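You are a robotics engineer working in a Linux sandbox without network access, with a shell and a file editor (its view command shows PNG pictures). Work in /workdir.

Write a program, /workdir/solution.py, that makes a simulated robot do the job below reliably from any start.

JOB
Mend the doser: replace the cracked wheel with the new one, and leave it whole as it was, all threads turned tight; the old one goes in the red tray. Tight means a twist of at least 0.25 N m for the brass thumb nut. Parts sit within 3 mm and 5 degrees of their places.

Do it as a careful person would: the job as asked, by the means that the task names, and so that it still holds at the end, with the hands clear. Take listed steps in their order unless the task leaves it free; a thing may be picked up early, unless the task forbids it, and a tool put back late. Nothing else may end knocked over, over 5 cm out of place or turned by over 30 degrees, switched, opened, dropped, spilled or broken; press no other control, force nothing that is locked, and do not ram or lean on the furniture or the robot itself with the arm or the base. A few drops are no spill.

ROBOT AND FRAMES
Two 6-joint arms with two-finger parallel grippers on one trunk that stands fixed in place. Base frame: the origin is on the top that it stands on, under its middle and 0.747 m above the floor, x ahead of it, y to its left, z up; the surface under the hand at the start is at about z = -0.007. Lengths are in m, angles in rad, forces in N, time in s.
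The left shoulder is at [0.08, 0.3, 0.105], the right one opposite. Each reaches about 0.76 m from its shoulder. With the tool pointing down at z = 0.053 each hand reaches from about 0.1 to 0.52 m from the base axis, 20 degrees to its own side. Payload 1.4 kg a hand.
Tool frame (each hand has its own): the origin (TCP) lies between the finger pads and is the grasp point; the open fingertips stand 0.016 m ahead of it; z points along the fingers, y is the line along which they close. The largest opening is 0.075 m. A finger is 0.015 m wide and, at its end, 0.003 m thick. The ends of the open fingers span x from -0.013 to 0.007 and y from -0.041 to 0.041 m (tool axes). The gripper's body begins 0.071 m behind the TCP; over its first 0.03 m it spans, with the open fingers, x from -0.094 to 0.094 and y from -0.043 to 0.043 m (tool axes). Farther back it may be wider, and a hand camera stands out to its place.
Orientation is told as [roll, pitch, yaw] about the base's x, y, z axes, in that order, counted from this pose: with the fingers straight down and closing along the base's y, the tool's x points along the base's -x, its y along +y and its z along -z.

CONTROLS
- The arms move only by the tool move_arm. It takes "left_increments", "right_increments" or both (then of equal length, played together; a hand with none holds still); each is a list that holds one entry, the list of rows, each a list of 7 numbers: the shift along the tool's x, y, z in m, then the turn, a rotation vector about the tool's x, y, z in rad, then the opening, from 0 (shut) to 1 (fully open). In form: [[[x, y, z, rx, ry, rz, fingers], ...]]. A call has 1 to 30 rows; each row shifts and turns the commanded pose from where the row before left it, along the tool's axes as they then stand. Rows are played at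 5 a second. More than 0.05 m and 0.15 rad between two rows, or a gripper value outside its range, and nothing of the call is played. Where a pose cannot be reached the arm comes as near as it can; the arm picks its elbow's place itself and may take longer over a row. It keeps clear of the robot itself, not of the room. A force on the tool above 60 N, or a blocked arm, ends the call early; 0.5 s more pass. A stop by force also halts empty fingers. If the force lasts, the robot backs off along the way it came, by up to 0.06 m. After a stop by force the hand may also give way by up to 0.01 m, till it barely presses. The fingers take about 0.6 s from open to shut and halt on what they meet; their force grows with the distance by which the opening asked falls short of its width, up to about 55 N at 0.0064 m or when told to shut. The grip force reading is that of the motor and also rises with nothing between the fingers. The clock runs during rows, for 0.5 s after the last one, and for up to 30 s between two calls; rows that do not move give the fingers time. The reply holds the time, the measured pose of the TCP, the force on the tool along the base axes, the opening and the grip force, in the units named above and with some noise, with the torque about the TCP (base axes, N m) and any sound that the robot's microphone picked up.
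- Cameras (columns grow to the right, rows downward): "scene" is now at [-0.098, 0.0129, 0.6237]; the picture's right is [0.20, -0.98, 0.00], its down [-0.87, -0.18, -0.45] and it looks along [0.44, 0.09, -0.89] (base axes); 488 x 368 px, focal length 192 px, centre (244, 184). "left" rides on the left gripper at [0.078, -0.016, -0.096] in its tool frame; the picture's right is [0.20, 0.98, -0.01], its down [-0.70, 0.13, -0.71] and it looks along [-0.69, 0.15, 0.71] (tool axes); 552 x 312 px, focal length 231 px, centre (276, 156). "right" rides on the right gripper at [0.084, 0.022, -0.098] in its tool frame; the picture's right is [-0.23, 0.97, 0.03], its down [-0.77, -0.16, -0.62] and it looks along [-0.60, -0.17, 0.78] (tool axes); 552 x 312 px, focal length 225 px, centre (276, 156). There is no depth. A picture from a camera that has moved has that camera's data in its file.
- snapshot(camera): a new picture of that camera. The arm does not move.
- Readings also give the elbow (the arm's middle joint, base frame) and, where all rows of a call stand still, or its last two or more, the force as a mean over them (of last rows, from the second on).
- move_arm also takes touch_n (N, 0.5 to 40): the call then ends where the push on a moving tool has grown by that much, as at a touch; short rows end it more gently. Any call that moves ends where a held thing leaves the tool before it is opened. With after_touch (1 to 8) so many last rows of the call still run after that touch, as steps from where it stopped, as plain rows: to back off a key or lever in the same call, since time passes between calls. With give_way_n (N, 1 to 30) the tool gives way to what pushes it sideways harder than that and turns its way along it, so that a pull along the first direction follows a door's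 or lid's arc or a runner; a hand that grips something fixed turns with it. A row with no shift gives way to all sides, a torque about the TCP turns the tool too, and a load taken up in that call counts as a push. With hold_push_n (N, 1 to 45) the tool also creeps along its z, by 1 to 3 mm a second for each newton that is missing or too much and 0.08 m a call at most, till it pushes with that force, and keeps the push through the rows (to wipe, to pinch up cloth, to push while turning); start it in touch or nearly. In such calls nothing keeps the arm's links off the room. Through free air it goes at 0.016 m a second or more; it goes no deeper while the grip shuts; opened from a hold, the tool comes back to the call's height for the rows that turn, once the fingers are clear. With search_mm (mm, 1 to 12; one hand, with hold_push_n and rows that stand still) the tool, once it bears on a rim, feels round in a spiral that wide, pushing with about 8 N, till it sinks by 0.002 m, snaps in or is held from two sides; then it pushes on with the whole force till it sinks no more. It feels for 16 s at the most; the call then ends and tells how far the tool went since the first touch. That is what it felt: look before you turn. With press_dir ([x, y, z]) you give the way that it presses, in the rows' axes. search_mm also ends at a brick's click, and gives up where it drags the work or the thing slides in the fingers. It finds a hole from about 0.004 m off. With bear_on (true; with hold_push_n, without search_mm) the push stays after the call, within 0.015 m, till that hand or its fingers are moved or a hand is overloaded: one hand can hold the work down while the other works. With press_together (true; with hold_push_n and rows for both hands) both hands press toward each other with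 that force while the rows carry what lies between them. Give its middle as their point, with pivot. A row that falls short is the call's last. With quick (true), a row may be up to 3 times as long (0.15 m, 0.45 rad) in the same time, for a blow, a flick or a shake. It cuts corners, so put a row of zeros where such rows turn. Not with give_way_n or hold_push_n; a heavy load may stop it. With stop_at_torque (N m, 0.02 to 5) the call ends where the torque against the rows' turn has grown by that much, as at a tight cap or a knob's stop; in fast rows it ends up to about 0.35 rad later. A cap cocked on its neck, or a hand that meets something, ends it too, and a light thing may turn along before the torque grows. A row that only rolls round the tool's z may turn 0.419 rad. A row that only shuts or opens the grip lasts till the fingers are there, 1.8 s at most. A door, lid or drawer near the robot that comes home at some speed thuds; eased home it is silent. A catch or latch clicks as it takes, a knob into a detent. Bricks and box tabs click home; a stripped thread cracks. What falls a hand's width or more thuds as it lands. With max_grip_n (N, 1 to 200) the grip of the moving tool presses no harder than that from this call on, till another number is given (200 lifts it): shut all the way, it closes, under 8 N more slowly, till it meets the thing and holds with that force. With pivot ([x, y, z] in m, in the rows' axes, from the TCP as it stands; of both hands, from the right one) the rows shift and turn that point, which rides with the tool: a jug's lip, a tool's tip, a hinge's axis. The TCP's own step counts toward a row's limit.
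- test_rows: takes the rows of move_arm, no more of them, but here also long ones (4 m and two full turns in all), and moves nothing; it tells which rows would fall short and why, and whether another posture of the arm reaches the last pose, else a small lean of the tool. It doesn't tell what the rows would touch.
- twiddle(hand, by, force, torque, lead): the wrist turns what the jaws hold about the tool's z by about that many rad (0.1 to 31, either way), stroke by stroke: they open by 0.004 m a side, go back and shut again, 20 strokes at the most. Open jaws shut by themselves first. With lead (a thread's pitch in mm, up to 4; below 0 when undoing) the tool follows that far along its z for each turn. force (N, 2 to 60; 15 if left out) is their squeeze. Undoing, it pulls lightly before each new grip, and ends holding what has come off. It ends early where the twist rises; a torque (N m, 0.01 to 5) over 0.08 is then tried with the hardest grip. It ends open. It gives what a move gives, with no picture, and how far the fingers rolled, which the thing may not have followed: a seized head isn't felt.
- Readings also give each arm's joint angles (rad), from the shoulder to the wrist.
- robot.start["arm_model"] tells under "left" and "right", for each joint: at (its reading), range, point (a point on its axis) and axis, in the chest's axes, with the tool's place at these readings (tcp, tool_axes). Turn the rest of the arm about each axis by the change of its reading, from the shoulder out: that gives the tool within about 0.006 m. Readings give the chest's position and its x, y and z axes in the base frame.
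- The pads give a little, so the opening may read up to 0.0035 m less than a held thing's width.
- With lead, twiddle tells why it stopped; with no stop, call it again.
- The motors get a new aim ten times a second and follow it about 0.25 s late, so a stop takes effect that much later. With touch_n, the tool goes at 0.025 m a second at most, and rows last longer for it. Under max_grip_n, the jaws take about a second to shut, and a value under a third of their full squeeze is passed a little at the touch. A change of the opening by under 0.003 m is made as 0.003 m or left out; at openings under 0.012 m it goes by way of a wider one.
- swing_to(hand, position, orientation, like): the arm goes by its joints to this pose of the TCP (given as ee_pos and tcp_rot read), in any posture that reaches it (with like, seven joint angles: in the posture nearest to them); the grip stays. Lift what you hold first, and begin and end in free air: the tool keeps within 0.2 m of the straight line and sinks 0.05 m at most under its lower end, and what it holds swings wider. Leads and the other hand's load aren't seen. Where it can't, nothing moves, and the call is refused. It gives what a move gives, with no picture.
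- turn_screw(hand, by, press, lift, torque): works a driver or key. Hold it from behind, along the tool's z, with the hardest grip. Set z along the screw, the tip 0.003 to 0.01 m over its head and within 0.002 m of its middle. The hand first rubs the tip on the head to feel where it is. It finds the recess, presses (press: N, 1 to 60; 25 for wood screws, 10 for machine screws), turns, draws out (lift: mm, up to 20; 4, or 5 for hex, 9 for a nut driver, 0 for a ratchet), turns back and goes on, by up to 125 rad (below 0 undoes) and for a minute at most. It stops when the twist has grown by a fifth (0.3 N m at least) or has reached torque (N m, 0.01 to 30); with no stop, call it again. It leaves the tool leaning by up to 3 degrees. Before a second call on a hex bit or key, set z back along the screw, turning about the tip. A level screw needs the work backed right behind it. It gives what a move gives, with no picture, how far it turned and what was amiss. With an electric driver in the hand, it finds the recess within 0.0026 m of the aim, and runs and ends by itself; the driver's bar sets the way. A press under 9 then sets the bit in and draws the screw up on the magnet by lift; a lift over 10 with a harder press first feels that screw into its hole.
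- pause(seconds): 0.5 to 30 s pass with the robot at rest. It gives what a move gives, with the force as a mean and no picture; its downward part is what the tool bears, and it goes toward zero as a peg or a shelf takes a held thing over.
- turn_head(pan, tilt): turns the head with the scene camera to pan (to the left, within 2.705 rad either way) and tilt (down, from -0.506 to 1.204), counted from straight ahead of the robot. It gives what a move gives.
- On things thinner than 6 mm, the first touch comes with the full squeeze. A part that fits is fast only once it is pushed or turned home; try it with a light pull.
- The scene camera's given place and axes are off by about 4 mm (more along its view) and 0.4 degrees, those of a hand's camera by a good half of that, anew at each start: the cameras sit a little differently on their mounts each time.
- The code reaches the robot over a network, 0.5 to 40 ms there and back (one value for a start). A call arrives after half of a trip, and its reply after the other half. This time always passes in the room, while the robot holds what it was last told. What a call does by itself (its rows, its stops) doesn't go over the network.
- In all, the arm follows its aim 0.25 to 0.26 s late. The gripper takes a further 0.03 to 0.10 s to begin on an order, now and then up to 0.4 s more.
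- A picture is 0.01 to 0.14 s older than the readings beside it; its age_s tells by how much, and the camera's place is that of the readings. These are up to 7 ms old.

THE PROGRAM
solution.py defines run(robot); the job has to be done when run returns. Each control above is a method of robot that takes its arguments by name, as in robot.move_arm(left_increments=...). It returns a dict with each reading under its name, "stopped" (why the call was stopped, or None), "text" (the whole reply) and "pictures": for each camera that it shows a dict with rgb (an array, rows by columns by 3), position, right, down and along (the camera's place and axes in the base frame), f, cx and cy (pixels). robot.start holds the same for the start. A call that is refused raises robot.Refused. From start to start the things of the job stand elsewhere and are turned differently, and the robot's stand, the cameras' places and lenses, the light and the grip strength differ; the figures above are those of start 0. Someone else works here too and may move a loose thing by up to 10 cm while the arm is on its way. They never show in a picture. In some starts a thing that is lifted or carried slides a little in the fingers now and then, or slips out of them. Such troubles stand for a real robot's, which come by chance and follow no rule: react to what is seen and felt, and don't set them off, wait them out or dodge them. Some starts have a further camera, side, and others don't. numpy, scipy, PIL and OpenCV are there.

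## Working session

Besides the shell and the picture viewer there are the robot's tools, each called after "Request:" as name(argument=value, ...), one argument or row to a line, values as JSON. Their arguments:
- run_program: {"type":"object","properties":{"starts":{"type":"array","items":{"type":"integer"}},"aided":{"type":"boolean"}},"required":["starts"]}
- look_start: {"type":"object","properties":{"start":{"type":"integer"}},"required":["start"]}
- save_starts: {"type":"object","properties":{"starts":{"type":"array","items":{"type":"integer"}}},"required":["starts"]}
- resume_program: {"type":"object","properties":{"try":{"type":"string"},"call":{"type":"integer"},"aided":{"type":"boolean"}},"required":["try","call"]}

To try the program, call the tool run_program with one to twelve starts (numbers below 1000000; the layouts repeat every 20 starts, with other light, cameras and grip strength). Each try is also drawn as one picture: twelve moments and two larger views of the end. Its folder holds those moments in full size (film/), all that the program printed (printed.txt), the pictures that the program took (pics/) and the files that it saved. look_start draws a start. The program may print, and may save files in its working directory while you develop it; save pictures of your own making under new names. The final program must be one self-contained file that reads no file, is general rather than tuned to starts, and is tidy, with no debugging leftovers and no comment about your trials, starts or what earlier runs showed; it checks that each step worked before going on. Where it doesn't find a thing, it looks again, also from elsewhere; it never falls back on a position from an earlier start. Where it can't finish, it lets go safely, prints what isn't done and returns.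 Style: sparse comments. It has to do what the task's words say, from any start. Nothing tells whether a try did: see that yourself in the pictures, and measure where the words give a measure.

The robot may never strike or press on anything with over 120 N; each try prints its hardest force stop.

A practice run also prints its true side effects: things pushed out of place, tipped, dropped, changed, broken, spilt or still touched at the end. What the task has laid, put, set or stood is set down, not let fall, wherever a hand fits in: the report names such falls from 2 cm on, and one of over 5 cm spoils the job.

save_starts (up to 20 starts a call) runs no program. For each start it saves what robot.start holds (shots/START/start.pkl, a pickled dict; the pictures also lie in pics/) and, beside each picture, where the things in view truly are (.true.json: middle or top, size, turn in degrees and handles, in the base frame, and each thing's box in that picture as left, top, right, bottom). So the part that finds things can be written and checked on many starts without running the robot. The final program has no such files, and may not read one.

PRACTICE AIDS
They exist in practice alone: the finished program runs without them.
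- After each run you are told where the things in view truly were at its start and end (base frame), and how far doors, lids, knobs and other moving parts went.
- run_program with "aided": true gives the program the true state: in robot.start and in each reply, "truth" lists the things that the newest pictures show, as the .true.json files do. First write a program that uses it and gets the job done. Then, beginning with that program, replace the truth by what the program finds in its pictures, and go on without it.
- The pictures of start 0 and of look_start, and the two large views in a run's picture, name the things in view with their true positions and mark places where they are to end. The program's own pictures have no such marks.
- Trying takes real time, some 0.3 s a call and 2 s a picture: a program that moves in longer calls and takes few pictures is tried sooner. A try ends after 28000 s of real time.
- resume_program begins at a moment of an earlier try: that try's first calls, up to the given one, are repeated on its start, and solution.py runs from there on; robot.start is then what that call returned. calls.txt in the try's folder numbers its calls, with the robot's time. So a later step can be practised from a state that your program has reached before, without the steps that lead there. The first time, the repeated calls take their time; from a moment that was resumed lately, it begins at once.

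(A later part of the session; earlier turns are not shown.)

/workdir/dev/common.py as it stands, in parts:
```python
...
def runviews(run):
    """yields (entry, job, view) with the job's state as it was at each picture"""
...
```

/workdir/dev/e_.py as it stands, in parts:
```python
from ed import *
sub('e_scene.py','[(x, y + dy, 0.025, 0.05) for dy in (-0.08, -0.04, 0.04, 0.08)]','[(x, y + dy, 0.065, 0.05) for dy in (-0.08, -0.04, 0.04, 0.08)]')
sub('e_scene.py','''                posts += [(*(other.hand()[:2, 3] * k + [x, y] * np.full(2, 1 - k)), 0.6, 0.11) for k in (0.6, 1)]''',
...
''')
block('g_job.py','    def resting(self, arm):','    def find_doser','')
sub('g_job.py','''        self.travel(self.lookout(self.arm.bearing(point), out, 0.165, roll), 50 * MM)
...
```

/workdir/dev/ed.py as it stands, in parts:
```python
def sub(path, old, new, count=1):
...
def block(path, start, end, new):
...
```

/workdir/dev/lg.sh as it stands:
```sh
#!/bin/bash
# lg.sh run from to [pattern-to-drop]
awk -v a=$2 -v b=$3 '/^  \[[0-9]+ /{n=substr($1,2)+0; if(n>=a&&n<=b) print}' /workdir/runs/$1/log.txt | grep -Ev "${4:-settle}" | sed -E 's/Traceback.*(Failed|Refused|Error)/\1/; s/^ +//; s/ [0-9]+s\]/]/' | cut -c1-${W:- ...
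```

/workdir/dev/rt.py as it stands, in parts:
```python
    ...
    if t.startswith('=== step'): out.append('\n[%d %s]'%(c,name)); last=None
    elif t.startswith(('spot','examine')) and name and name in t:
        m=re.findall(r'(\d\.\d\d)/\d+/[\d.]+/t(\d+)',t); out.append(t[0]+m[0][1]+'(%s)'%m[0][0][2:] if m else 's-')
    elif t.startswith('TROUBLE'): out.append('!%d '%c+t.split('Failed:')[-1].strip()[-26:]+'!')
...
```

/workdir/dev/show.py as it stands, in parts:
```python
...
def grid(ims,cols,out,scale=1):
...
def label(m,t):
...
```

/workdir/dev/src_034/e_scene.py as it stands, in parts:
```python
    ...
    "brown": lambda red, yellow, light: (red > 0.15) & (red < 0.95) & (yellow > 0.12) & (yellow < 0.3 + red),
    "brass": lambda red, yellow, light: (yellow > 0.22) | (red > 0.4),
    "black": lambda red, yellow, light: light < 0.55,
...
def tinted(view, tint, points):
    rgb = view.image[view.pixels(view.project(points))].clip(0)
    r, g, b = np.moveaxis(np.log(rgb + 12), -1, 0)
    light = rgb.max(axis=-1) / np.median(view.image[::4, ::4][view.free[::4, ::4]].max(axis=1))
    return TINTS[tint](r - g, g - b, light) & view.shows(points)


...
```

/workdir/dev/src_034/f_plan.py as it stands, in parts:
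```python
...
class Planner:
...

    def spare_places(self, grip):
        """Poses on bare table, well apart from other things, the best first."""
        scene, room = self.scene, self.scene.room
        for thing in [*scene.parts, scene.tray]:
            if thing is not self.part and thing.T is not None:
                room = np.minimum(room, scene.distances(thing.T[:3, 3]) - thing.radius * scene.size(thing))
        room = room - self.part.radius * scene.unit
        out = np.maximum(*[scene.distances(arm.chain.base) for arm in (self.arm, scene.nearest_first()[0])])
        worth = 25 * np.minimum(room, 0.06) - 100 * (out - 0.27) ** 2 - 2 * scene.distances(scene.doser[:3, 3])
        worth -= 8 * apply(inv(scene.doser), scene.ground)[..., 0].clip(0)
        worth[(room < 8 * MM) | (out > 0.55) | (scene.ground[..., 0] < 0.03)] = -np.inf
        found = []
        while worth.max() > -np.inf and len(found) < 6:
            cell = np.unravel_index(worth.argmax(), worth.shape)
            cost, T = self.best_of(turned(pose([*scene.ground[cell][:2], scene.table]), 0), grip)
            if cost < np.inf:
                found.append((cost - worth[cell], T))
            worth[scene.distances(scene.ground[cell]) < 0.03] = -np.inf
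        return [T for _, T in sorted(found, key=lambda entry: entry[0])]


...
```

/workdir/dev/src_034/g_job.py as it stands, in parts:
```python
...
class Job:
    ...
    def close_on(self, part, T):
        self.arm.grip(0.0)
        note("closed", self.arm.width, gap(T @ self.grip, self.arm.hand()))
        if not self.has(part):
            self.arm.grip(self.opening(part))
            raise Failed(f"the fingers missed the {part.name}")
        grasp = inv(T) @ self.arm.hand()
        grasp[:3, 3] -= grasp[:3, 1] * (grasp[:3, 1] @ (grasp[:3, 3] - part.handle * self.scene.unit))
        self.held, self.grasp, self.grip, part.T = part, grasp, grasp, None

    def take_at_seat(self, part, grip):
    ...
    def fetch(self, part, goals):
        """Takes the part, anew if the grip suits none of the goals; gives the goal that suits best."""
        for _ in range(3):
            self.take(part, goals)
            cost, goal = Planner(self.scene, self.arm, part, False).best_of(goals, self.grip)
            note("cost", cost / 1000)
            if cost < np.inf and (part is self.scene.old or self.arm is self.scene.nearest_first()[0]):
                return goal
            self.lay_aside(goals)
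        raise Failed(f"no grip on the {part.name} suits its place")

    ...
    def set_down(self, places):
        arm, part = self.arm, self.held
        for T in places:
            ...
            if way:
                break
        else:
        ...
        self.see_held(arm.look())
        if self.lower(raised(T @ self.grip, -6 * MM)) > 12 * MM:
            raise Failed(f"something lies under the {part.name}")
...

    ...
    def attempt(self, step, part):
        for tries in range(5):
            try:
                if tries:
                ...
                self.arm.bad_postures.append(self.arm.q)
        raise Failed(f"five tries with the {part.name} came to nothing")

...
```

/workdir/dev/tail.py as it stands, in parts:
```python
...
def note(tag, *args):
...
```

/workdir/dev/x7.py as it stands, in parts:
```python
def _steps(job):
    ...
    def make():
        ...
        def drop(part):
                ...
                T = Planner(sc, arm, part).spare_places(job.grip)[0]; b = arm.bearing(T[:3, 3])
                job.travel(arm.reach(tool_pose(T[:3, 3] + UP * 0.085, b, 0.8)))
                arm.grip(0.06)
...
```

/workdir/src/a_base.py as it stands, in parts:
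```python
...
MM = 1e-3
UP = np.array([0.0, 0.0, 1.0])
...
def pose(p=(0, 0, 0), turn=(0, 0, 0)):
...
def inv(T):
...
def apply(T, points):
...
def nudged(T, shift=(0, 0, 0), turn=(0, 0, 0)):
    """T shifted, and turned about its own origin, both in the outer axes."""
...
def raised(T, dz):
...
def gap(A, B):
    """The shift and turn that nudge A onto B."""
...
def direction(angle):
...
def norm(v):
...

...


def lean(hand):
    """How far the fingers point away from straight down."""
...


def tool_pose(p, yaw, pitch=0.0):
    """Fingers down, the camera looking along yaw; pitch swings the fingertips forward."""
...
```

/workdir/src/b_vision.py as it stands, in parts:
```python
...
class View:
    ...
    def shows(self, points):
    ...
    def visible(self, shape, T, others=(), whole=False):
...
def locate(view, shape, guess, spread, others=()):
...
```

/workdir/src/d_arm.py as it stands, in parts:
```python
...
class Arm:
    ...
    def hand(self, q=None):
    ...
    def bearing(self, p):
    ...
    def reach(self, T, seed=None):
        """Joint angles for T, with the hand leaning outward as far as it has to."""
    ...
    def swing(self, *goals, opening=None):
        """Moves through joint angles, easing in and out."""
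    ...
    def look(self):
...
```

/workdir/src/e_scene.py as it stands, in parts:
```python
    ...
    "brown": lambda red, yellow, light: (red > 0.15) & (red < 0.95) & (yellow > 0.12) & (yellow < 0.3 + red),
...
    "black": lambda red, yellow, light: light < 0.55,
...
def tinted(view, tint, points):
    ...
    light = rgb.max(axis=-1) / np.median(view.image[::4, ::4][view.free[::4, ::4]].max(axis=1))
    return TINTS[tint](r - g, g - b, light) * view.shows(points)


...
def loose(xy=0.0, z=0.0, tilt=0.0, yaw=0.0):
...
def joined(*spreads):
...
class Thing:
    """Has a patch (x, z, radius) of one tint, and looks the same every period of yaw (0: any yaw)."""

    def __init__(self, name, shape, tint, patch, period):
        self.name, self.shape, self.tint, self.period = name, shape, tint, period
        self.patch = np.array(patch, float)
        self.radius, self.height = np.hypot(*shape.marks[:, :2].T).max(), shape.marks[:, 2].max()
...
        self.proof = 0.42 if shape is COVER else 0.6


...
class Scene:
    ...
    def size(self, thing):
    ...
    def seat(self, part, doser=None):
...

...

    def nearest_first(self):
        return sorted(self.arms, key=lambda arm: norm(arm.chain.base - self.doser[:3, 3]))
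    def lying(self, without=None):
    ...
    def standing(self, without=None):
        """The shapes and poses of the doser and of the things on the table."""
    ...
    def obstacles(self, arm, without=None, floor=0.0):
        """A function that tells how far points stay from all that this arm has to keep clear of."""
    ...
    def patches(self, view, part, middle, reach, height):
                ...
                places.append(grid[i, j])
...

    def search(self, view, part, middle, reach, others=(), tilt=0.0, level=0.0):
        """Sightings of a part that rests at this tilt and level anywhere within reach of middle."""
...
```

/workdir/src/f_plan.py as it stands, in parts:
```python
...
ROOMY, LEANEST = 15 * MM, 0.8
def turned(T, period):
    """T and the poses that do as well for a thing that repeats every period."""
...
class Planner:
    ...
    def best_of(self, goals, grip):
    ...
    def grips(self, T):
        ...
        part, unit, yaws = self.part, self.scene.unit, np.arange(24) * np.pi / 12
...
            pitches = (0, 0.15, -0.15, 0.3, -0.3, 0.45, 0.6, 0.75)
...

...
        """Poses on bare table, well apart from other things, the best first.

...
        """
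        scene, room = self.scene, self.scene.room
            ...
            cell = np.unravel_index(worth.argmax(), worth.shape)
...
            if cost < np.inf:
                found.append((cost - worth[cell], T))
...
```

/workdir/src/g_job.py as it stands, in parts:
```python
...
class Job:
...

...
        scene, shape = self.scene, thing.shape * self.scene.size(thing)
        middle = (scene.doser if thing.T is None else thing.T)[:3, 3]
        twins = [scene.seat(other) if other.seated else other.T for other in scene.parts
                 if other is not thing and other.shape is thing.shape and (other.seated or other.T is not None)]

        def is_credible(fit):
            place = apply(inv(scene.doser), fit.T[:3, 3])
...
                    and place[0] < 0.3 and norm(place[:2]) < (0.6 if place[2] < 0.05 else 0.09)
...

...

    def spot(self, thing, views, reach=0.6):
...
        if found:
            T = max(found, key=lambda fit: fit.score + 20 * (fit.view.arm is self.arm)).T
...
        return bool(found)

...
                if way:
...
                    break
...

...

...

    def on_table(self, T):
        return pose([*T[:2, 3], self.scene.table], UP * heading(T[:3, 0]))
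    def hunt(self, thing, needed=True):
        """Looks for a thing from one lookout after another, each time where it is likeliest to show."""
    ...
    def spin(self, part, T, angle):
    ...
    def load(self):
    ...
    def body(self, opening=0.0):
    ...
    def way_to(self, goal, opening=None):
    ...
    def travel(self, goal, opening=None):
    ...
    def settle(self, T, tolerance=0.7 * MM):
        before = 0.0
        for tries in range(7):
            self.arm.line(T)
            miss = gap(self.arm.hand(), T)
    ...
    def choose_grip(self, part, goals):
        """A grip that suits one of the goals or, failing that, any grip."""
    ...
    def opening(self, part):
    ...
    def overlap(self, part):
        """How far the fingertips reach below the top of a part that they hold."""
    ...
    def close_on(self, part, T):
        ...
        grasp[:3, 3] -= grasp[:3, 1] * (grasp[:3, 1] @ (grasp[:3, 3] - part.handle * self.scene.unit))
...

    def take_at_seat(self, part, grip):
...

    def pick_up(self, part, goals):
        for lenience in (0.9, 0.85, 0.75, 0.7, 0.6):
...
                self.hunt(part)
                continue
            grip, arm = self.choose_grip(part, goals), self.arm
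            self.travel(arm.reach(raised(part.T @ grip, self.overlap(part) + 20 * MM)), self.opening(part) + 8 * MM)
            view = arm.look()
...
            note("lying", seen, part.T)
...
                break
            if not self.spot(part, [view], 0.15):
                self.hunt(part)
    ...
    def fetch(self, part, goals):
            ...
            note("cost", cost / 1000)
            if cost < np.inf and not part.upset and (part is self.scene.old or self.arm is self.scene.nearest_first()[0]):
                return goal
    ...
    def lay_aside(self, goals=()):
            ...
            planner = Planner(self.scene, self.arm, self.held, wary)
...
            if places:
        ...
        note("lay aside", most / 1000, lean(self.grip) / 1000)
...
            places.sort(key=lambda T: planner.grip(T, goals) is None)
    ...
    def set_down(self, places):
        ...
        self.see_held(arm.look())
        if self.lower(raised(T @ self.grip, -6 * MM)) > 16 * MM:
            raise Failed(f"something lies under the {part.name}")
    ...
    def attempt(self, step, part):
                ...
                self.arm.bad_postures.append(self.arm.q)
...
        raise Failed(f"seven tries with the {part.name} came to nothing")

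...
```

```bash
cd /workdir/dev; export OMP_NUM_THREADS=1 OPENBLAS_NUM_THREADS=1; python - <<'E'
from ed import *
sub('e_scene.py','"brass": lambda red, yellow, light: (yellow > 0.22) | (red > 0.4),','"brass": lambda red, yellow, light: np.clip(1.3 * (red + yellow), 0, 1.2),')
sub('e_scene.py','light) & view.shows(points)','light) * view.shows(points)')
sub('e_scene.py','return places[:3]','return places[:3 if part.period else 4]')
sub('e_scene.py','''    """Has a patch (x, z, radius) of one tint, and looks the same every period of yaw (0: any yaw).

    rests are the tilts, and the heights over the table, at which it may be lying.
    """
''','''    """Has a patch (x, z, radius) of one tint, and looks the same every period of yaw (0: any yaw)."""
''')
sub('e_scene.py','''        self.T, self.seated, self.rests = None, False, [(0, 0)]
''','''        self.T, self.seated, self.upset, self.mistaken = None, False, False, []
''')
block('e_scene.py','    def upset(self','    def nearest_first','''    def rests(self, thing):
        """The tilts, and the levels over the table, at which a thing may be lying."""
        if not thing.upset:
            return [(0, 0)]
        tilts = (0, np.pi / 2, np.pi) if thing is self.knob else (0, 0.73, np.pi / 2, np.pi)
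        return list(product(tilts, (0, self.nuts[0].seat[2] * self.unit)))

''')
block('g_job.py','    def spot(self','    def on_table','''    def candidates(self, thing, views, reach):
        """What may be this thing in these pictures."""
        scene, shape = self.scene, thing.shape * self.scene.size(thing)
        middle = (scene.doser if thing.T is None else thing.T)[:3, 3]
        twins = [scene.seat(other) if other.seated else other.T for other in scene.parts
                 if other is not thing and other.shape is thing.shape and (other.seated or other.T is not None)]

        def is_credible(fit):
            place = apply(inv(scene.doser), fit.T[:3, 3])
            return (fit.count > len(fit.view.visible(shape, fit.T, whole=True)[0]) / 2
                    and place[0] < 0.3 and norm(place[:2]) < (0.6 if place[2] < 0.05 else 0.09)
                    and all(norm(gap(fit.T, T)[:3] * [1, 1, 0.3]) > 0.018 for T in twins + thing.mistaken))

        return [fit for view in views for rest in scene.rests(thing)
                for fit in scene.search(view, thing, middle, reach, scene.standing(thing), *rest) if is_credible(fit)]

    def spot(self, thing, views, reach=0.6):
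        """Looks for a loose thing in these pictures."""
        found = [fit for fit in self.candidates(thing, views, reach) if fit.support > thing.proof - 0.08 * thing.upset]
        note("spot " + thing.name, *["%.2f/%d/%.1f/t%.0f" % (f.support, f.count, f.surprise, np.degrees(np.pi - lean(f.T))) for f in sorted(found, key=lambda f: -f.score)[:4]])
        if found:
            T = max(found, key=lambda fit: fit.score + 20 * (fit.view.arm is self.arm)).T
            thing.T = T if thing.upset else self.on_table(T if thing.period else nudged(thing.T, gap(thing.T, T)[:3]))
        return bool(found)

    def examine(self, part):
        """Looks at a small part from several sides to see which way up it lies; tells whether it is there."""
        scene, arm, place, views = self.scene, self.arm, part.T[:3, 3], []
        for roll in (-1.7, 0, 1.7):
            for height in (0.06, 0.1, 0.15):
                q = arm.reach(tool_pose(place + UP * height, arm.bearing(place) + roll))
                way = scene.obstacles(arm)(apply(arm.hand(q), self.body(60 * MM))) > ROOMY and self.way_to(q, 60 * MM)
                if way:
                    arm.swing(*way, opening=60 * MM)
                    break
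            views.append(arm.look())

        def support(T):
            fits = [self.see_lying(view, part, T) for view in views]
            return sum(fit.score for fit in fits if fit.count) / (30 + sum(fit.count for fit in fits))

        found = [(support(fit.T), fit.T) for fit in self.candidates(part, views, 0.06)]
        note("examine " + part.name, *["%.2f/0/0/t%.0f" % (s, np.degrees(np.pi - lean(T))) for s, T in sorted(found, key=lambda e: -e[0])[:6]])
        worth, part.T = max([(0.2, part.T), *found], key=lambda entry: entry[0])
        return worth > 0.2

    def see_lying(self, view, part, T):
        spread = joined(self.scene.spread(view, T[:3, 3]), loose(2 * MM), self.spin(part, T, 0.03))
        return locate(view, part.shape * self.scene.unit, T, spread, self.scene.standing(part))

''')
block('g_job.py','    def pick_up','            if not self.spot(part, [view], 0.15)','''    def pick_up(self, part, goals):
        for lenience in (0.9, 0.85, 0.75, 0.7, 0.6):
            if part.upset and not self.examine(part):
                part.mistaken.append(part.T)
                self.hunt(part)
                continue
            grip, arm = self.choose_grip(part, goals), self.arm
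            self.travel(arm.reach(raised(part.T @ grip, self.overlap(part) + 20 * MM)), self.opening(part) + 8 * MM)
            view = arm.look()
            seen = self.see_lying(view, part, part.T)
            note("lying", seen, part.T)
            if seen.support > lenience * part.proof * (1 if is_upright(part.T) else 0.7):
                break
''')
sub('g_job.py','''        self.held, self.grasp, self.grip, part.T = part, grasp, grasp, None
''','''        self.held, self.grasp, self.grip = part, grasp, grasp
        part.T, part.upset, part.mistaken = None, not is_upright(T), []
''')
sub('g_job.py','''            if cost < np.inf and (part is''','''            if cost < np.inf and not part.upset and (part is''')
sub('g_job.py','                self.scene.upset(part)\n','                part.upset, part.mistaken = not part.period, []\n')
sub('g_job.py','''        for tries in range(5):
            try:''','''        for tries in range(7):
            try:''')
sub('g_job.py','five tries','seven tries')
sub('g_job.py','-6 * MM)) > 12 * MM','-6 * MM)) > 16 * MM')
sub('g_job.py','places = planner.spare_places(tilt @ self.grip)','places = planner.spare_places(tilt @ self.grip, sideways=tilt[2, 2] < 0.7)')
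sub('g_job.py','if goals and tilt[2, 2] > 0.9:','if goals and is_upright(tilt):')
sub('f_plan.py','if T[2, 2] > 0.9:','if is_upright(T):')
sub('a_base.py','def lean(hand):','''def is_upright(T):
    return bool(T[2, 2] > 0.9)


def lean(hand):''')
sub('f_plan.py','''    def spare_places(self, grip):
        """Poses on bare table, well apart from other things, the best first."""''','''    def spare_places(self, grip, sideways=False):
        """Poses on bare table, well apart from other things, the best first.

        With sideways, the hand leans across the arm, so that it can take the part again from the other side.
        """''')
sub('f_plan.py','''            cost, T = self.best_of(turned(pose([*scene.ground[cell][:2], scene.table]), 0), grip)
''','''            poses = turned(pose([*scene.ground[cell][:2], scene.table]), 0)
            if sideways:
                poses = [T for T in poses if abs((T @ grip)[:3, 2] @ direction(self.arm.bearing(T[:3, 3]))) < 0.2]
            cost, T = self.best_of(poses, grip)
''')
sub('/workdir/dev/rt.py',"elif t.startswith('spot') and","elif t.startswith(('spot','examine')) and")
sub('/workdir/dev/rt.py',"out.append('s'+m","out.append(t[0]+m")
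sub('/workdir/dev/x7.py',"T[:3, 3] + UP * 0.075, b, 1.0)))","T[:3, 3] + UP * 0.085, b, 0.8)))")
E
cd ..; ./build.sh None None dev/x7.py
```

```text
(no output)
```

Request:
run_program(
  starts=[300,301,302,303,309,310],
  aided=true,
)

```text
start 300: the program ran to its end; ended at 696 s after 423 calls; force stops 0; side effects: none; picture: runs/037_start300/film.png
truly, at the start (base frame, m): new wheel middle [0.154, -0.008, 0.009], turned 24.0 degrees; doser cover middle [0.304, 0.076, 0.088], turned -134.0 degrees; brass thumb nut middle [0.357, 0.131, 0.074], turned -134.0 degrees; brass thumb nut middle [0.25, 0.021, 0.074], turned -134.0 degrees; black doser knob middle [0.304, 0.076, 0.094], turned -134.0 degrees; cracked wheel middle [0.304, 0.076, 0.065], turned -134.0 degrees; red tray top [0.477, 0.322, -0.003], turned -132.0 degrees; red tray middle [0.477, 0.322, 0.006], turned -132.0 degrees; leaflet middle [0.599, -0.124, 0.13], turned -137.0 degrees
truly, at the end (base frame, m): new wheel middle [0.154, -0.008, 0.009], turned 24.0 degrees; doser cover middle [0.304, 0.076, 0.088], turned -134.0 degrees; brass thumb nut middle [0.153, 0.118, 0.001], turned -98.0 degrees; brass thumb nut middle [0.25, 0.021, 0.074], turned -134.0 degrees; black doser knob middle [0.312, 0.258, 0.005], turned 12.0 degrees; cracked wheel middle [0.304, 0.076, 0.065], turned -134.0 degrees; red tray top [0.477, 0.322, -0.003], turned -132.0 degrees; red tray middle [0.477, 0.322, 0.006], turned -132.0 degrees; leaflet middle [0.599, -0.124, 0.13], turned -137.0 degrees
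Trouble: injected.
Trouble: the left arm was stopped: out of reach.
Trouble: injected.
Trouble: the left arm was stopped: out of reach.
Trouble: injected.
Trouble: the left arm was stopped: out of reach.
The doser is mended.
calls 423 pics 103 clock 696.4 real 1119

start 301: the program ran to its end; ended at 665 s after 349 calls; force stops 0; side effects: none; picture: runs/037_start301/film.png
truly, at the start (base frame, m): new wheel middle [0.37, -0.314, 0.01], turned 57.0 degrees; doser cover middle [0.313, -0.056, 0.086], turned -84.0 degrees; brass thumb nut middle [0.304, 0.018, 0.072], turned -84.0 degrees; brass thumb nut middle [0.321, -0.13, 0.072], turned -84.0 degrees; black doser knob middle [0.313, -0.056, 0.092], turned -84.0 degrees; cracked wheel middle [0.313, -0.056, 0.064], turned -84.0 degrees; red tray top [0.255, 0.205, -0.002], turned -92.0 degrees; red tray middle [0.255, 0.205, 0.007], turned -92.0 degrees; leaflet middle [0.609, 0.066, 0.134], turned -69.0 degrees
truly, at the end (base frame, m): new wheel middle [0.37, -0.314, 0.01], turned 57.0 degrees; doser cover middle [0.313, -0.056, 0.086], turned -84.0 degrees; brass thumb nut middle [0.285, -0.229, 0.002], turned -167.0 degrees; brass thumb nut middle [0.321, -0.13, 0.072], turned -84.0 degrees; black doser knob middle [0.167, -0.091, 0.006], turned -178.0 degrees; cracked wheel middle [0.313, -0.056, 0.064], turned -84.0 degrees; red tray top [0.255, 0.205, -0.002], turned -92.0 degrees; red tray middle [0.255, 0.205, 0.007], turned -92.0 degrees
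Trouble: injected.
Trouble: injected.
Trouble: injected.
Trouble: the right arm was stopped: stopped in row 15 (right hand): the arm was blocked; the commanded pose is now the measured one.
Trouble: something lies under the knob.
Trouble: something lies under the knob.
Trouble: the knob is not to be seen in the hand.
Trouble: the knob is not to be seen in the hand.
Trouble: the knob is not to be seen in the hand.
Stopped: seven tries with the knob came to nothing.
Not done: drop the knob; drop the left thumb nut; drop the knob; drop the left thumb nut.
calls 349 pics 87 clock 665.0 real 1242

start 302: the program ran to its end; ended at 694 s after 413 calls; force stops 0; side effects: none; picture: runs/037_start302/film.png
truly, at the start (base frame, m): new wheel middle [0.177, 0.238, 0.012], turned -133.0 degrees; doser cover middle [0.348, 0.234, 0.091], turned -129.0 degrees; brass thumb nut middle [0.396, 0.293, 0.076], turned -129.0 degrees; brass thumb nut middle [0.299, 0.175, 0.076], turned -129.0 degrees; black doser knob middle [0.347, 0.234, 0.097], turned -129.0 degrees; cracked wheel middle [0.347, 0.234, 0.068], turned -129.0 degrees; red tray top [0.482, 0.469, 0.0], turned -133.0 degrees; red tray middle [0.482, 0.469, 0.008], turned -133.0 degrees; leaflet middle [0.651, 0.121, 0.135], turned -146.0 degrees
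truly, at the end (base frame, m): new wheel middle [0.177, 0.238, 0.012], turned -133.0 degrees; doser cover middle [0.348, 0.234, 0.091], turned -129.0 degrees; brass thumb nut middle [0.278, -0.099, 0.008], turned 96.0 degrees; brass thumb nut middle [0.299, 0.175, 0.076], turned -129.0 degrees; black doser knob middle [0.225, 0.098, 0.008], turned 108.0 degrees; cracked wheel middle [0.347, 0.234, 0.068], turned -129.0 degrees; red tray top [0.482, 0.469, 0.0], turned -133.0 degrees; red tray middle [0.482, 0.469, 0.008], turned -133.0 degrees
Trouble: injected.
Trouble: no grip on the knob suits its place.
Trouble: injected.
Trouble: the left arm was stopped: out of reach.
Trouble: the left arm was stopped: out of reach.
Trouble: the left arm was stopped: out of reach.
Trouble: the left arm was stopped: out of reach.
Trouble: the left arm was stopped: out of reach.
Trouble: the left arm was stopped: out of reach.
Stopped: seven tries with the left thumb nut came to nothing.
Not done: drop the left thumb nut; drop the knob; drop the left thumb nut; drop the knob; drop the left thumb nut.
calls 413 pics 109 clock 694.3 real 1024

start 303: the program ran to its end; ended at 573 s after 357 calls; force stops 0; side effects: none; picture: runs/037_start303/film.png
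truly, at the start (base frame, m): new wheel middle [0.148, 0.011, 0.008], turned 130.0 degrees; doser cover middle [0.199, 0.229, 0.087], turned -97.0 degrees; cracked wheel middle [0.198, 0.229, 0.064], turned -97.0 degrees; red tray top [0.232, 0.502, -0.005], turned -96.0 degrees; leaflet middle [0.481, 0.301, 0.131], turned -111.0 degrees; red tray middle [0.232, 0.502, 0.003], turned -96.0 degrees; sealed noodle cup middle [0.471, -0.622, 0.301], turned -95.0 degrees
truly, at the end (base frame, m): new wheel middle [0.148, 0.011, 0.008], turned 130.0 degrees; doser cover middle [0.199, 0.229, 0.087], turned -97.0 degrees; brass thumb nut middle [0.108, 0.621, -0.001], turned 99.0 degrees; black doser knob middle [0.06, 0.548, 0.003], turned 141.0 degrees; cracked wheel middle [0.198, 0.229, 0.064], turned -97.0 degrees; red tray top [0.232, 0.502, -0.005], turned -96.0 degrees; red tray middle [0.232, 0.502, 0.003], turned -96.0 degrees; leaflet middle [0.481, 0.301, 0.131], turned -111.0 degrees; sealed noodle cup middle [0.471, -0.622, 0.301], turned -95.0 degrees; sealed noodle cup middle [0.451, -0.788, 0.301], turned -95.0 degrees
Trouble: injected.
Trouble: injected.
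Trouble: injected.
Trouble: injected.
Trouble: injected.
Trouble: injected.
The doser is mended.
calls 357 pics 85 clock 573.0 real 863

start 309: the program ran to its end; ended at 785 s after 463 calls; force stops 0; side effects: none; picture: runs/037_start309/film.png
truly, at the start (base frame, m): new wheel middle [0.359, -0.249, 0.01], turned -87.0 degrees; doser cover middle [0.312, -0.069, 0.089], turned -86.0 degrees; cracked wheel middle [0.312, -0.069, 0.066], turned -86.0 degrees; red tray middle [0.277, 0.207, 0.006], turned -75.0 degrees; leaflet middle [0.609, -0.011, 0.123], turned -84.0 degrees
truly, at the end (base frame, m): new wheel middle [0.359, -0.249, 0.01], turned -87.0 degrees; doser cover middle [0.312, -0.069, 0.089], turned -86.0 degrees; black doser knob middle [0.176, -0.071, 0.005], turned -170.0 degrees; cracked wheel middle [0.312, -0.069, 0.066], turned -86.0 degrees; red tray top [0.277, 0.207, -0.003], turned -75.0 degrees; red tray middle [0.277, 0.207, 0.006], turned -75.0 degrees
Trouble: injected.
Trouble: injected.
Trouble: something lies under the left thumb nut.
Trouble: injected.
Trouble: injected.
Trouble: injected.
Trouble: injected.
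The doser is mended.
calls 463 pics 123 clock 785.4 real 1245

start 310: the program ran to its end; ended at 596 s after 359 calls; force stops 0; side effects: none; picture: runs/037_start310/film.png
truly, at the start (base frame, m): new wheel middle [0.158, -0.207, 0.009], turned 93.0 degrees; doser cover middle [0.314, -0.095, 0.091], turned -88.0 degrees; brass thumb nut middle [0.311, -0.015, 0.076], turned -88.0 degrees; brass thumb nut middle [0.317, -0.175, 0.076], turned -88.0 degrees; black doser knob middle [0.314, -0.095, 0.097], turned -88.0 degrees; cracked wheel middle [0.314, -0.095, 0.067], turned -88.0 degrees; red tray top [0.268, 0.157, -0.004], turned -96.0 degrees; red tray middle [0.268, 0.157, 0.004], turned -96.0 degrees; leaflet middle [0.651, -0.033, 0.122], turned -84.0 degrees
truly, at the end (base frame, m): 
Trouble: injected.
Trouble: injected.
Trouble: injected.
Trouble: injected.
Trouble: injected.
Trouble: injected.
The doser is mended.
calls 359 pics 85 clock 595.6 real 879
```

```bash
cd /workdir/dev; for r in ../runs/037*; do python rt.py $(basename $r); done
```

```text
037_start300 
[31 knob] C !40 injected! <180> s180(89) e180(51) C L0.7/2.8 <123> <180> e180(52) C L0.8/2.6 <104> <90> e90(35) C L0.7/1.6 <50> <0> e0(47) C RESULT L0.8/0.3 
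[136  nut] C !204  was stopped: out of reach! L0.8/0.0 <1> e0(56) C RESULT L0.8/0.0 
[246 knob] <0> C !254 injected! s0(82) e0(40) C RESULT L0.8/0.3 
[286  nut] <0> C !293  was stopped: out of reach! L0.8/0.0 e0(56) C RESULT L0.8/0.0 
[331 knob] <0> C !341 injected! s0(79) e0(43) C RESULT L0.8/0.2 
[373  nut] <0> C !381  was stopped: out of reach! L0.8/0.0 e0(56) C RESULT L0.8/0.0
037_start301 
[31 knob] C !44 injected! s180(77) e180(44) C <179> L0.8/2.6 <104> <90> e90(27) C L0.7/1.3 <33> <0> e0(38) C RESULT L0.8/0.0 
[120  nut] C !201 injected! <0> s0(75) e0(46) C RESULT L0.8/0.0 
[235 knob] <0> C !245 injected! <180> s180(83) e180(47) C L0.8/2.6 !265 se is now the measured one! L0.8/2.6 <105> <90> e90(26) C L0.7/1.0 <23> !300 ething lies under the knob! L0.7/1.0 !313 ething lies under the knob! L0.7/1.0 !322 not to be seen in the hand! L0.7/1.0 !331 not to be seen in the hand! L0.7/1.0 !340 not to be seen in the hand! L0.7/1.0
037_start302 
[31 knob] C !43 injected! <180> s180(88) e180(24) s- s180(78) e180(48) C L0.8/2.6 <104> <90> e90(37) C L0.8/1.9 <62> <180> e180(50) C L0.7/2.6 <109> <90> e90(33) C L0.8/1.9 <63> e180(49) C <180> L0.8/2.6 <104> <90> e90(39) C L0.8/1.9 <63> !193 n the knob suits its place! <90> s90(77) e90(38) C L0.8/1.9 <63> <90> e90(36) C L0.7/1.6 <50> <0> e0(46) C RESULT L0.8/0.0 
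[270  nut] C !348 injected! <90> s- s- s90(73) !362  was stopped: out of reach! s90(63) !372  was stopped: out of reach! s90(63) !382  was stopped: out of reach! s90(60) !392  was stopped: out of reach! s90(60) !402  was stopped: out of reach! s90(61) !412  was stopped: out of reach!
037_start303 
[31 knob] C !41 injected! <0> s0(80) e1(43) C RESULT L0.8/0.0 
[70  nut] C !159 injected! <0> s0(89) e0(50) C RESULT L0.8/0.0 
[190 knob] <0> C !200 injected! s0(78) e0(42) C RESULT L0.8/0.0 
[232  nut] <0> C !242 injected! s180(74) e0(39) C <180> RESULT L0.8/0.0 
[274 knob] <0> C !282 injected! s0(81) e0(42) C RESULT L0.8/0.0 
[313  nut] <180> C !323 injected! s180(71) e0(42) C RESULT L0.8/0.0
037_start309 
[31 knob] C !42 injected! <0> s0(71) e0(43) C RESULT L0.8/0.0 
[69  nut] C !139 injected! <180> s180(66) e180(31) s180(69) e180(32) C L0.7/2.6 <109> <90> e90(30) C L0.7/1.6 <51> !198 s under the left thumb nut! L0.7/1.6 <0> e0(49) C RESULT L0.8/0.0 
[235 knob] <0> C !245 injected! s0(72) e0(43) C RESULT L0.8/0.0 
[279  nut] <0> C !290 injected! <180> s180(72) e0(29) C RESULT L0.8/0.0 
[323 knob] C !331 injected! s0(71) e0(45) C <1> RESULT L0.8/0.0 
[364  nut] s- s0(77) s- s0(75) s- s0(77) C <179> !387 injected! s180(65) e180(30) C L0.7/2.6 <109> <90> e90(37) C L0.7/1.0 <20> <0> e0(50) C RESULT L0.8/0.0
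037_start310 
[31 knob] C !41 injected! <0> s0(82) e0(46) C RESULT L0.8/0.0 
[71  nut] C !165 injected! <180> s180(73) e0(44) C RESULT L0.8/0.0 
[197 knob] <0> C !206 injected! s0(84) e0(46) C RESULT L0.8/0.0 
[238  nut] <180> C !247 injected! <0> s0(90) e0(55) C RESULT L0.8/0.0 
[279 knob] <0> C !287 injected! s0(84) e0(46) C RESULT L0.8/0.0 
[320  nut] <0> C !329 injected! s180(71) e0(44) C <180> RESULT L0.8/0.0
```

```bash
cd /workdir/dev; export OMP_NUM_THREADS=1 OPENBLAS_NUM_THREADS=1; grep -h "TEXT" ../runs/037_start302/log.txt ../runs/037_start300/log.txt | grep -v heard | cut -c1-260 | sed -n '1,2p;7,8p'; ./lg.sh 037_start301 262 266 | cut -c1-200; ./lg.sh 037_start301 292 300 | cut -c1-200; cat > t19.py <<'E'
from common import *
ims=[]
for run,calls in (('037_start301',(264,268,294,295,296,307)),('037_start302',(85,86,87,88,89,90,91,92,359,361,371))):
  st=pickle.load(open('/workdir/runs/%s/states.pkl'%run,'rb'))[0]
  for e,job,v in runviews(run):
    if e['call'] in calls:
        sc=job.scene; ims.append(label(v.rgb,e['call'])); print(e['call'],v.q,v.hand[:3,3],'%.2f'%lean(v.hand))
a=job.arm; print(apply(inv(a.chain.tool),a.chain.points),a.chain.low,a.chain.high)
grid(ims,3,'/tmp/a.png',0.8)
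E
python t19.py
```

```text
  [362 578s] TEXT ['left hand out of reach, approached as far as the arm can: row 9 (row 9: the arm would meet the other arm; short by 0.004 m and 0.017 rad)']
  [372 601s] TEXT ['left hand out of reach, approached as far as the arm can: row 9 (row 9: the arm would meet the other arm; short by 0.007 m and 0.035 rad)']
  [412 690s] TEXT ['left hand out of reach, approached as far as the arm can: row 9 (row 9: the arm would meet the other arm; short by 0.007 m and 0.035 rad)']
  [204 334s] TEXT ["left hand out of reach, approached as far as the arm can: row 12 (row 12: the arm would meet the robot's body; short by 0.004 m and 0.0 rad)"]
[262] closed 28.5 [-0.2 0.5 -0.4 -0.8 -3.6 8.5]
[264] held - - 0.69/55/0.9 [-0.7 0.9 0.4 2.3 1.3 -0.2]
[264] cost inf
[264] lay aside 0.8 2.6
[265] TEXT ['the right forearm leant on something, up to 16 N', 'stops so far: 1', 'stopped in row 15 (right hand): the arm was blocked; the commanded
[265] TROUBLE Failed: the right arm was stopped: stopped in row 15 (right hand): the arm was blocked; the commanded pose is now the measured one
[266] TEXT ['stops so far: 1']
[292] TEXT ['stops so far: 1']
[292] closed 28.5 [-0.3 -0.4 -0.1 0.5 5. 3. ]
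[293] TEXT ['stops so far: 1']
[294] held - - 0.35/50/2.5 [ 3.2 -5.2 3. -40.7 -23.4 -0.2]
[294] cost inf
[294] lay aside 0.7 1.0
[295] TEXT ['stops so far: 1']
[296] held - - 0.36/50/2.4 [ -1.5 0.3 6.9 -19.2 -9.9 -3.8]
[297] TEXT ['stops so far: 1']
[297] lower [ 0.8 0.1 26.7 3.4 -1. 1.8] F[ 0.5 -4.2 1.5] T[-5. 11. 0.] w28.5
[298] TEXT ['stops so far: 1']
[298] lower [ 0.4 -0.1 19.7 1.4 -4.4 0.3] F[ 2.3 -1.2 2.9] T[32. 37. -7.] w28.5
[299] TEXT ['stops so far: 1']
[299] lower [ 0.9 -0.5 19.4 1.4 -3.5 -0.4] F[0.3 2.6 7.1] T[ 66. 60. -20.] w28.5
[300] TEXT ['stops so far: 1']
[300] lower [ 0.4 -0.2 19.3 0.8 -2.9 1. ] F[0.1 1.5 8.8] T[ 91. 83. -14.] w28.5
[300] TROUBLE Failed: something lies under the knob
264 [ 1.13 -0.13  2.36  0.62  1.05 -1.14] [ 0.14 -0.05  0.03] 0.55
268 [ 0.91  0.59  0.96  1.45  1.54 -0.07] [0.31 0.01 0.14] 0.12
294 [ 0.66 -0.3   2.47  0.85  1.   -1.48] [ 0.19 -0.14  0.03] 0.55
296 [ 1.48  0.63  1.64  1.37  2.01 -0.44] [ 0.18 -0.05  0.04] 0.70
307 [ 0.15  0.11  1.64  1.37  1.55 -1.44] [ 0.36 -0.3   0.15] 0.01
86 [ 0.72 -0.03  2.12  1.01  1.53  1.58] [0.23 0.1  0.06] 0.01
88 [ 1.17  0.04  2.14  0.99  1.82 -1.33] [0.24 0.11 0.05] 0.30
359 [ 1.13 -0.25  1.95  1.41  1.54 -1.24] [0.19 0.14 0.15] 0.01
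361 [ 1.22 -0.11  1.84  1.38  1.53  0.04] [0.13 0.11 0.14] 0.00
371 [ 1.23 -0.11  1.82  1.39  1.53  0.05] [0.13 0.11 0.15] 0.01
[[ 0.34  0.01  0.06]
 [ 0.32  0.01  0.01]
 [ 0.21  0.   -0.23]
 [-0.04 -0.   -0.24]
 [-0.08 -0.   -0.17]
 [-0.04  0.   -0.13]] [-2.58 -1.54  0.03 -1.54  0.03 -2.06] [3.02 2.06 3.05 1.54 3.11 2.06]
```

View /tmp/a.png

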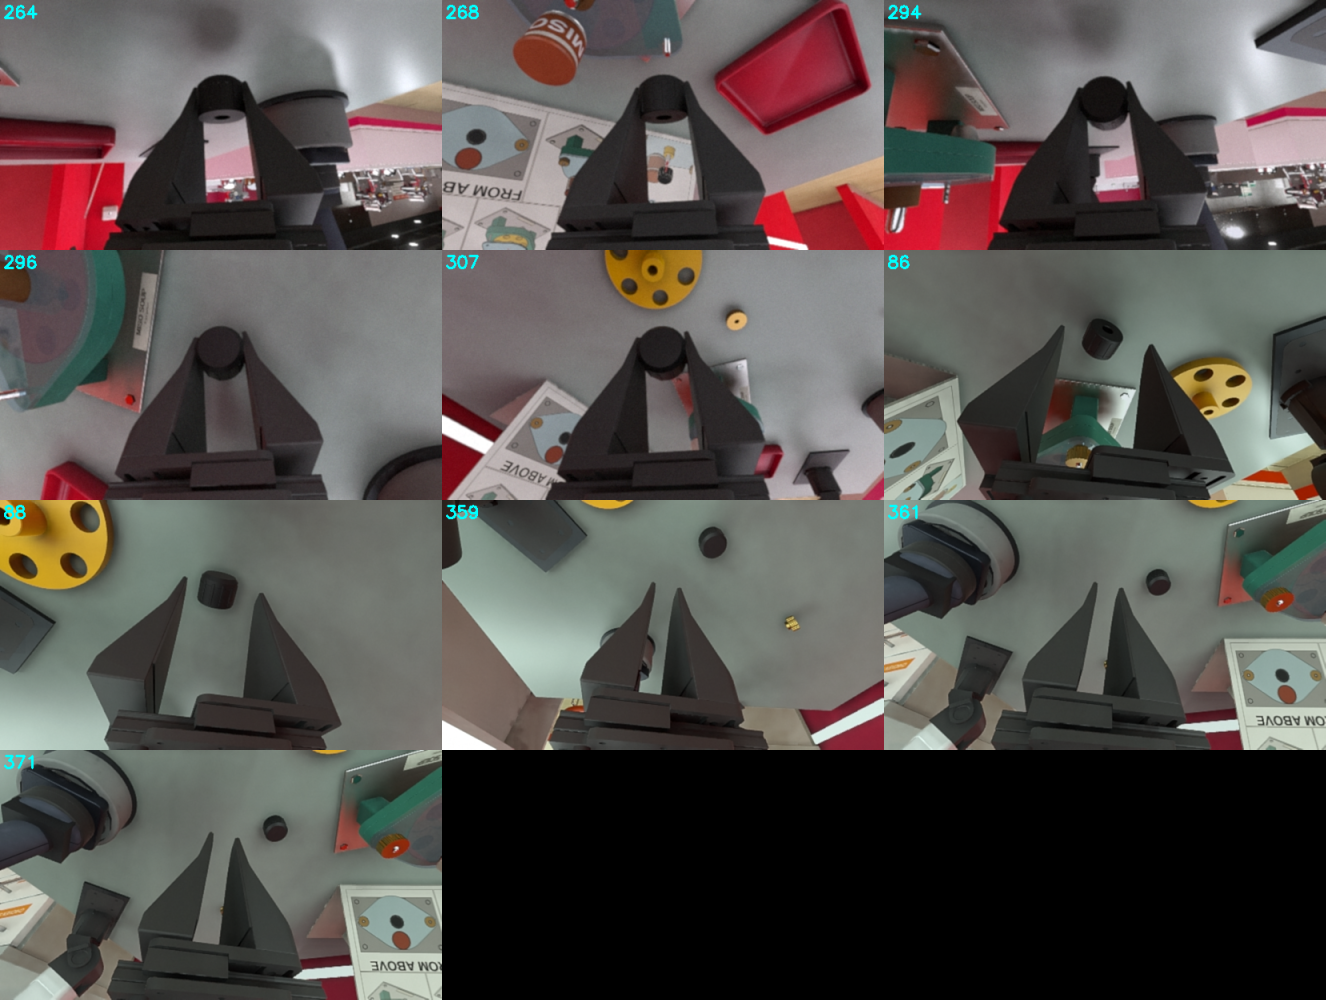

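```bash
cd /workdir/dev; export OMP_NUM_THREADS=1 OPENBLAS_NUM_THREADS=1; cat > t20.py <<'E'
from common import *
import re
R=[]
for run in sorted(glob.glob('/workdir/runs/'+sys.argv[1])):
    ex={int(re.search(r'\[(\d+)',l)[1]):('knob' in l) for l in open(run+'/log.txt') if '] examine' in l}; V=[];E=[]
    for e,job,v in runviews(run.split('/')[-1]):
        V.append(v);E.append(e)
        if e['call'] in ex:
            sc=job.scene; P=sc.knob if ex[e['call']] else sc.nuts[0]; P.upset=True
            tr=[t for x in E[-3:] for t in x['truth'] if P.name[-4:] in t['name'] and t['centre'][2]<0.04]
            if not tr: continue
            C=job.candidates(P,V[-3:],0.06)
            R.append((run[-3:],e['call'],P.name[-4:],tr[0]['tilt'],[(np.degrees(np.pi-lean(c.T)),[(f.support,f.count,getattr(f,'surprise',0)) for f in [job.see_lying(w,P,c.T) for w in V[-3:]]]) for c in C]))
pickle.dump(R,open(sys.argv[2],'wb'))
E
python t20.py '037_start30[012]' /tmp/r1.pkl & (python t20.py '037_start30[39]' /tmp/r2.pkl;  python t20.py '037_start310' /tmp/r3.pkl); wait
cat > t21.py <<'E'
import pickle,numpy as np,sys
for f in (1,2,3):
  for run,call,name,tilt,C in pickle.load(open('/tmp/r%d.pkl'%f,'rb')):
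    if name!=' nut' and len(sys.argv)<2: continue
    o=[]
    for cls in (0,42,90,180):
        c=[np.array(F) for t,F in C if abs(t-cls)<12]
        if c:
            F=max(c,key=lambda F:((F[:,0]-0.3)*F[:,1]-0.5*F[:,2]**2).sum()); o.append('%d: %.2f/%d/%.0f'%(cls,(F[:,0]*F[:,1]).sum()/F[:,1].sum(),F[:,1].sum(),(F[:,2]**2).sum()/2)+' [%.0f %.0f]'%tuple(((F[:,0]-k)*F[:,1]-0.5*F[:,2]**2).sum() for k in (0.15,0.3)))
    print(run,call,name,tilt,' | '.join(o))
E
python t21.py
```

```text
300 227  nut 0 0: 0.90/189/0 [142 113] | 42: 0.47/204/1 [64 33] | 90: 0.44/252/0 [72 34] | 180: 0.39/278/2 [65 23]
300 316  nut 0 0: 0.90/189/0 [141 113] | 42: 0.45/208/1 [63 32] | 90: 0.43/244/2 [66 29] | 180: 0.39/279/3 [64 22]
300 405  nut 0 0: 0.90/189/0 [141 113] | 42: 0.45/207/1 [62 31] | 90: 0.42/244/4 [61 24] | 180: 0.40/279/2 [67 25]
301 216  nut 0 0: 0.78/189/0 [119 91] | 42: 0.42/199/0 [52 23] | 90: 0.36/251/0 [52 14] | 180: 0.37/281/2 [59 17]
303 174  nut 0 0: 0.83/189/1 [128 100] | 42: 0.45/205/1 [61 30] | 90: 0.35/258/1 [51 12] | 180: 0.44/278/1 [80 38]
309 154  nut 180 0: 0.56/189/3 [74 46] | 42: 0.46/210/1 [64 32] | 90: 0.39/258/3 [59 20] | 180: 0.60/279/0 [124 82]
309 185  nut 90 0: 0.38/190/1 [42 14] | 42: 0.39/206/1 [49 18] | 90: 0.58/252/1 [108 70] | 180: 0.39/280/3 [65 23]
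309 219  nut 0 0: 0.82/190/1 [126 98] | 42: 0.41/208/0 [55 24] | 90: 0.34/254/0 [48 10] | 180: 0.41/282/1 [71 29]
309 305  nut 180 0: 0.60/190/3 [83 54] | 42: 0.46/210/2 [63 31] | 90: 0.41/257/2 [65 26] | 180: 0.56/280/0 [116 74]
309 425  nut 90 0: 0.44/190/1 [54 26] | 42: 0.42/210/3 [54 22] | 90: 0.66/247/0 [126 89] | 180: 0.38/282/2 [64 22]
309 446  nut 0 0: 0.83/191/1 [129 100] | 42: 0.41/207/1 [53 22] | 90: 0.32/255/0 [42 4] | 180: 0.41/282/2 [70 28]
310 180  nut 180 0: 0.77/189/1 [116 87] | 42: 0.50/201/2 [67 37] | 90: 0.45/256/1 [75 36] | 180: 0.67/280/0 [145 103]
310 262  nut 0 0: 0.89/189/0 [140 112] | 42: 0.44/211/1 [60 29] | 90: 0.41/257/1 [66 27] | 180: 0.45/280/1 [83 41]
```

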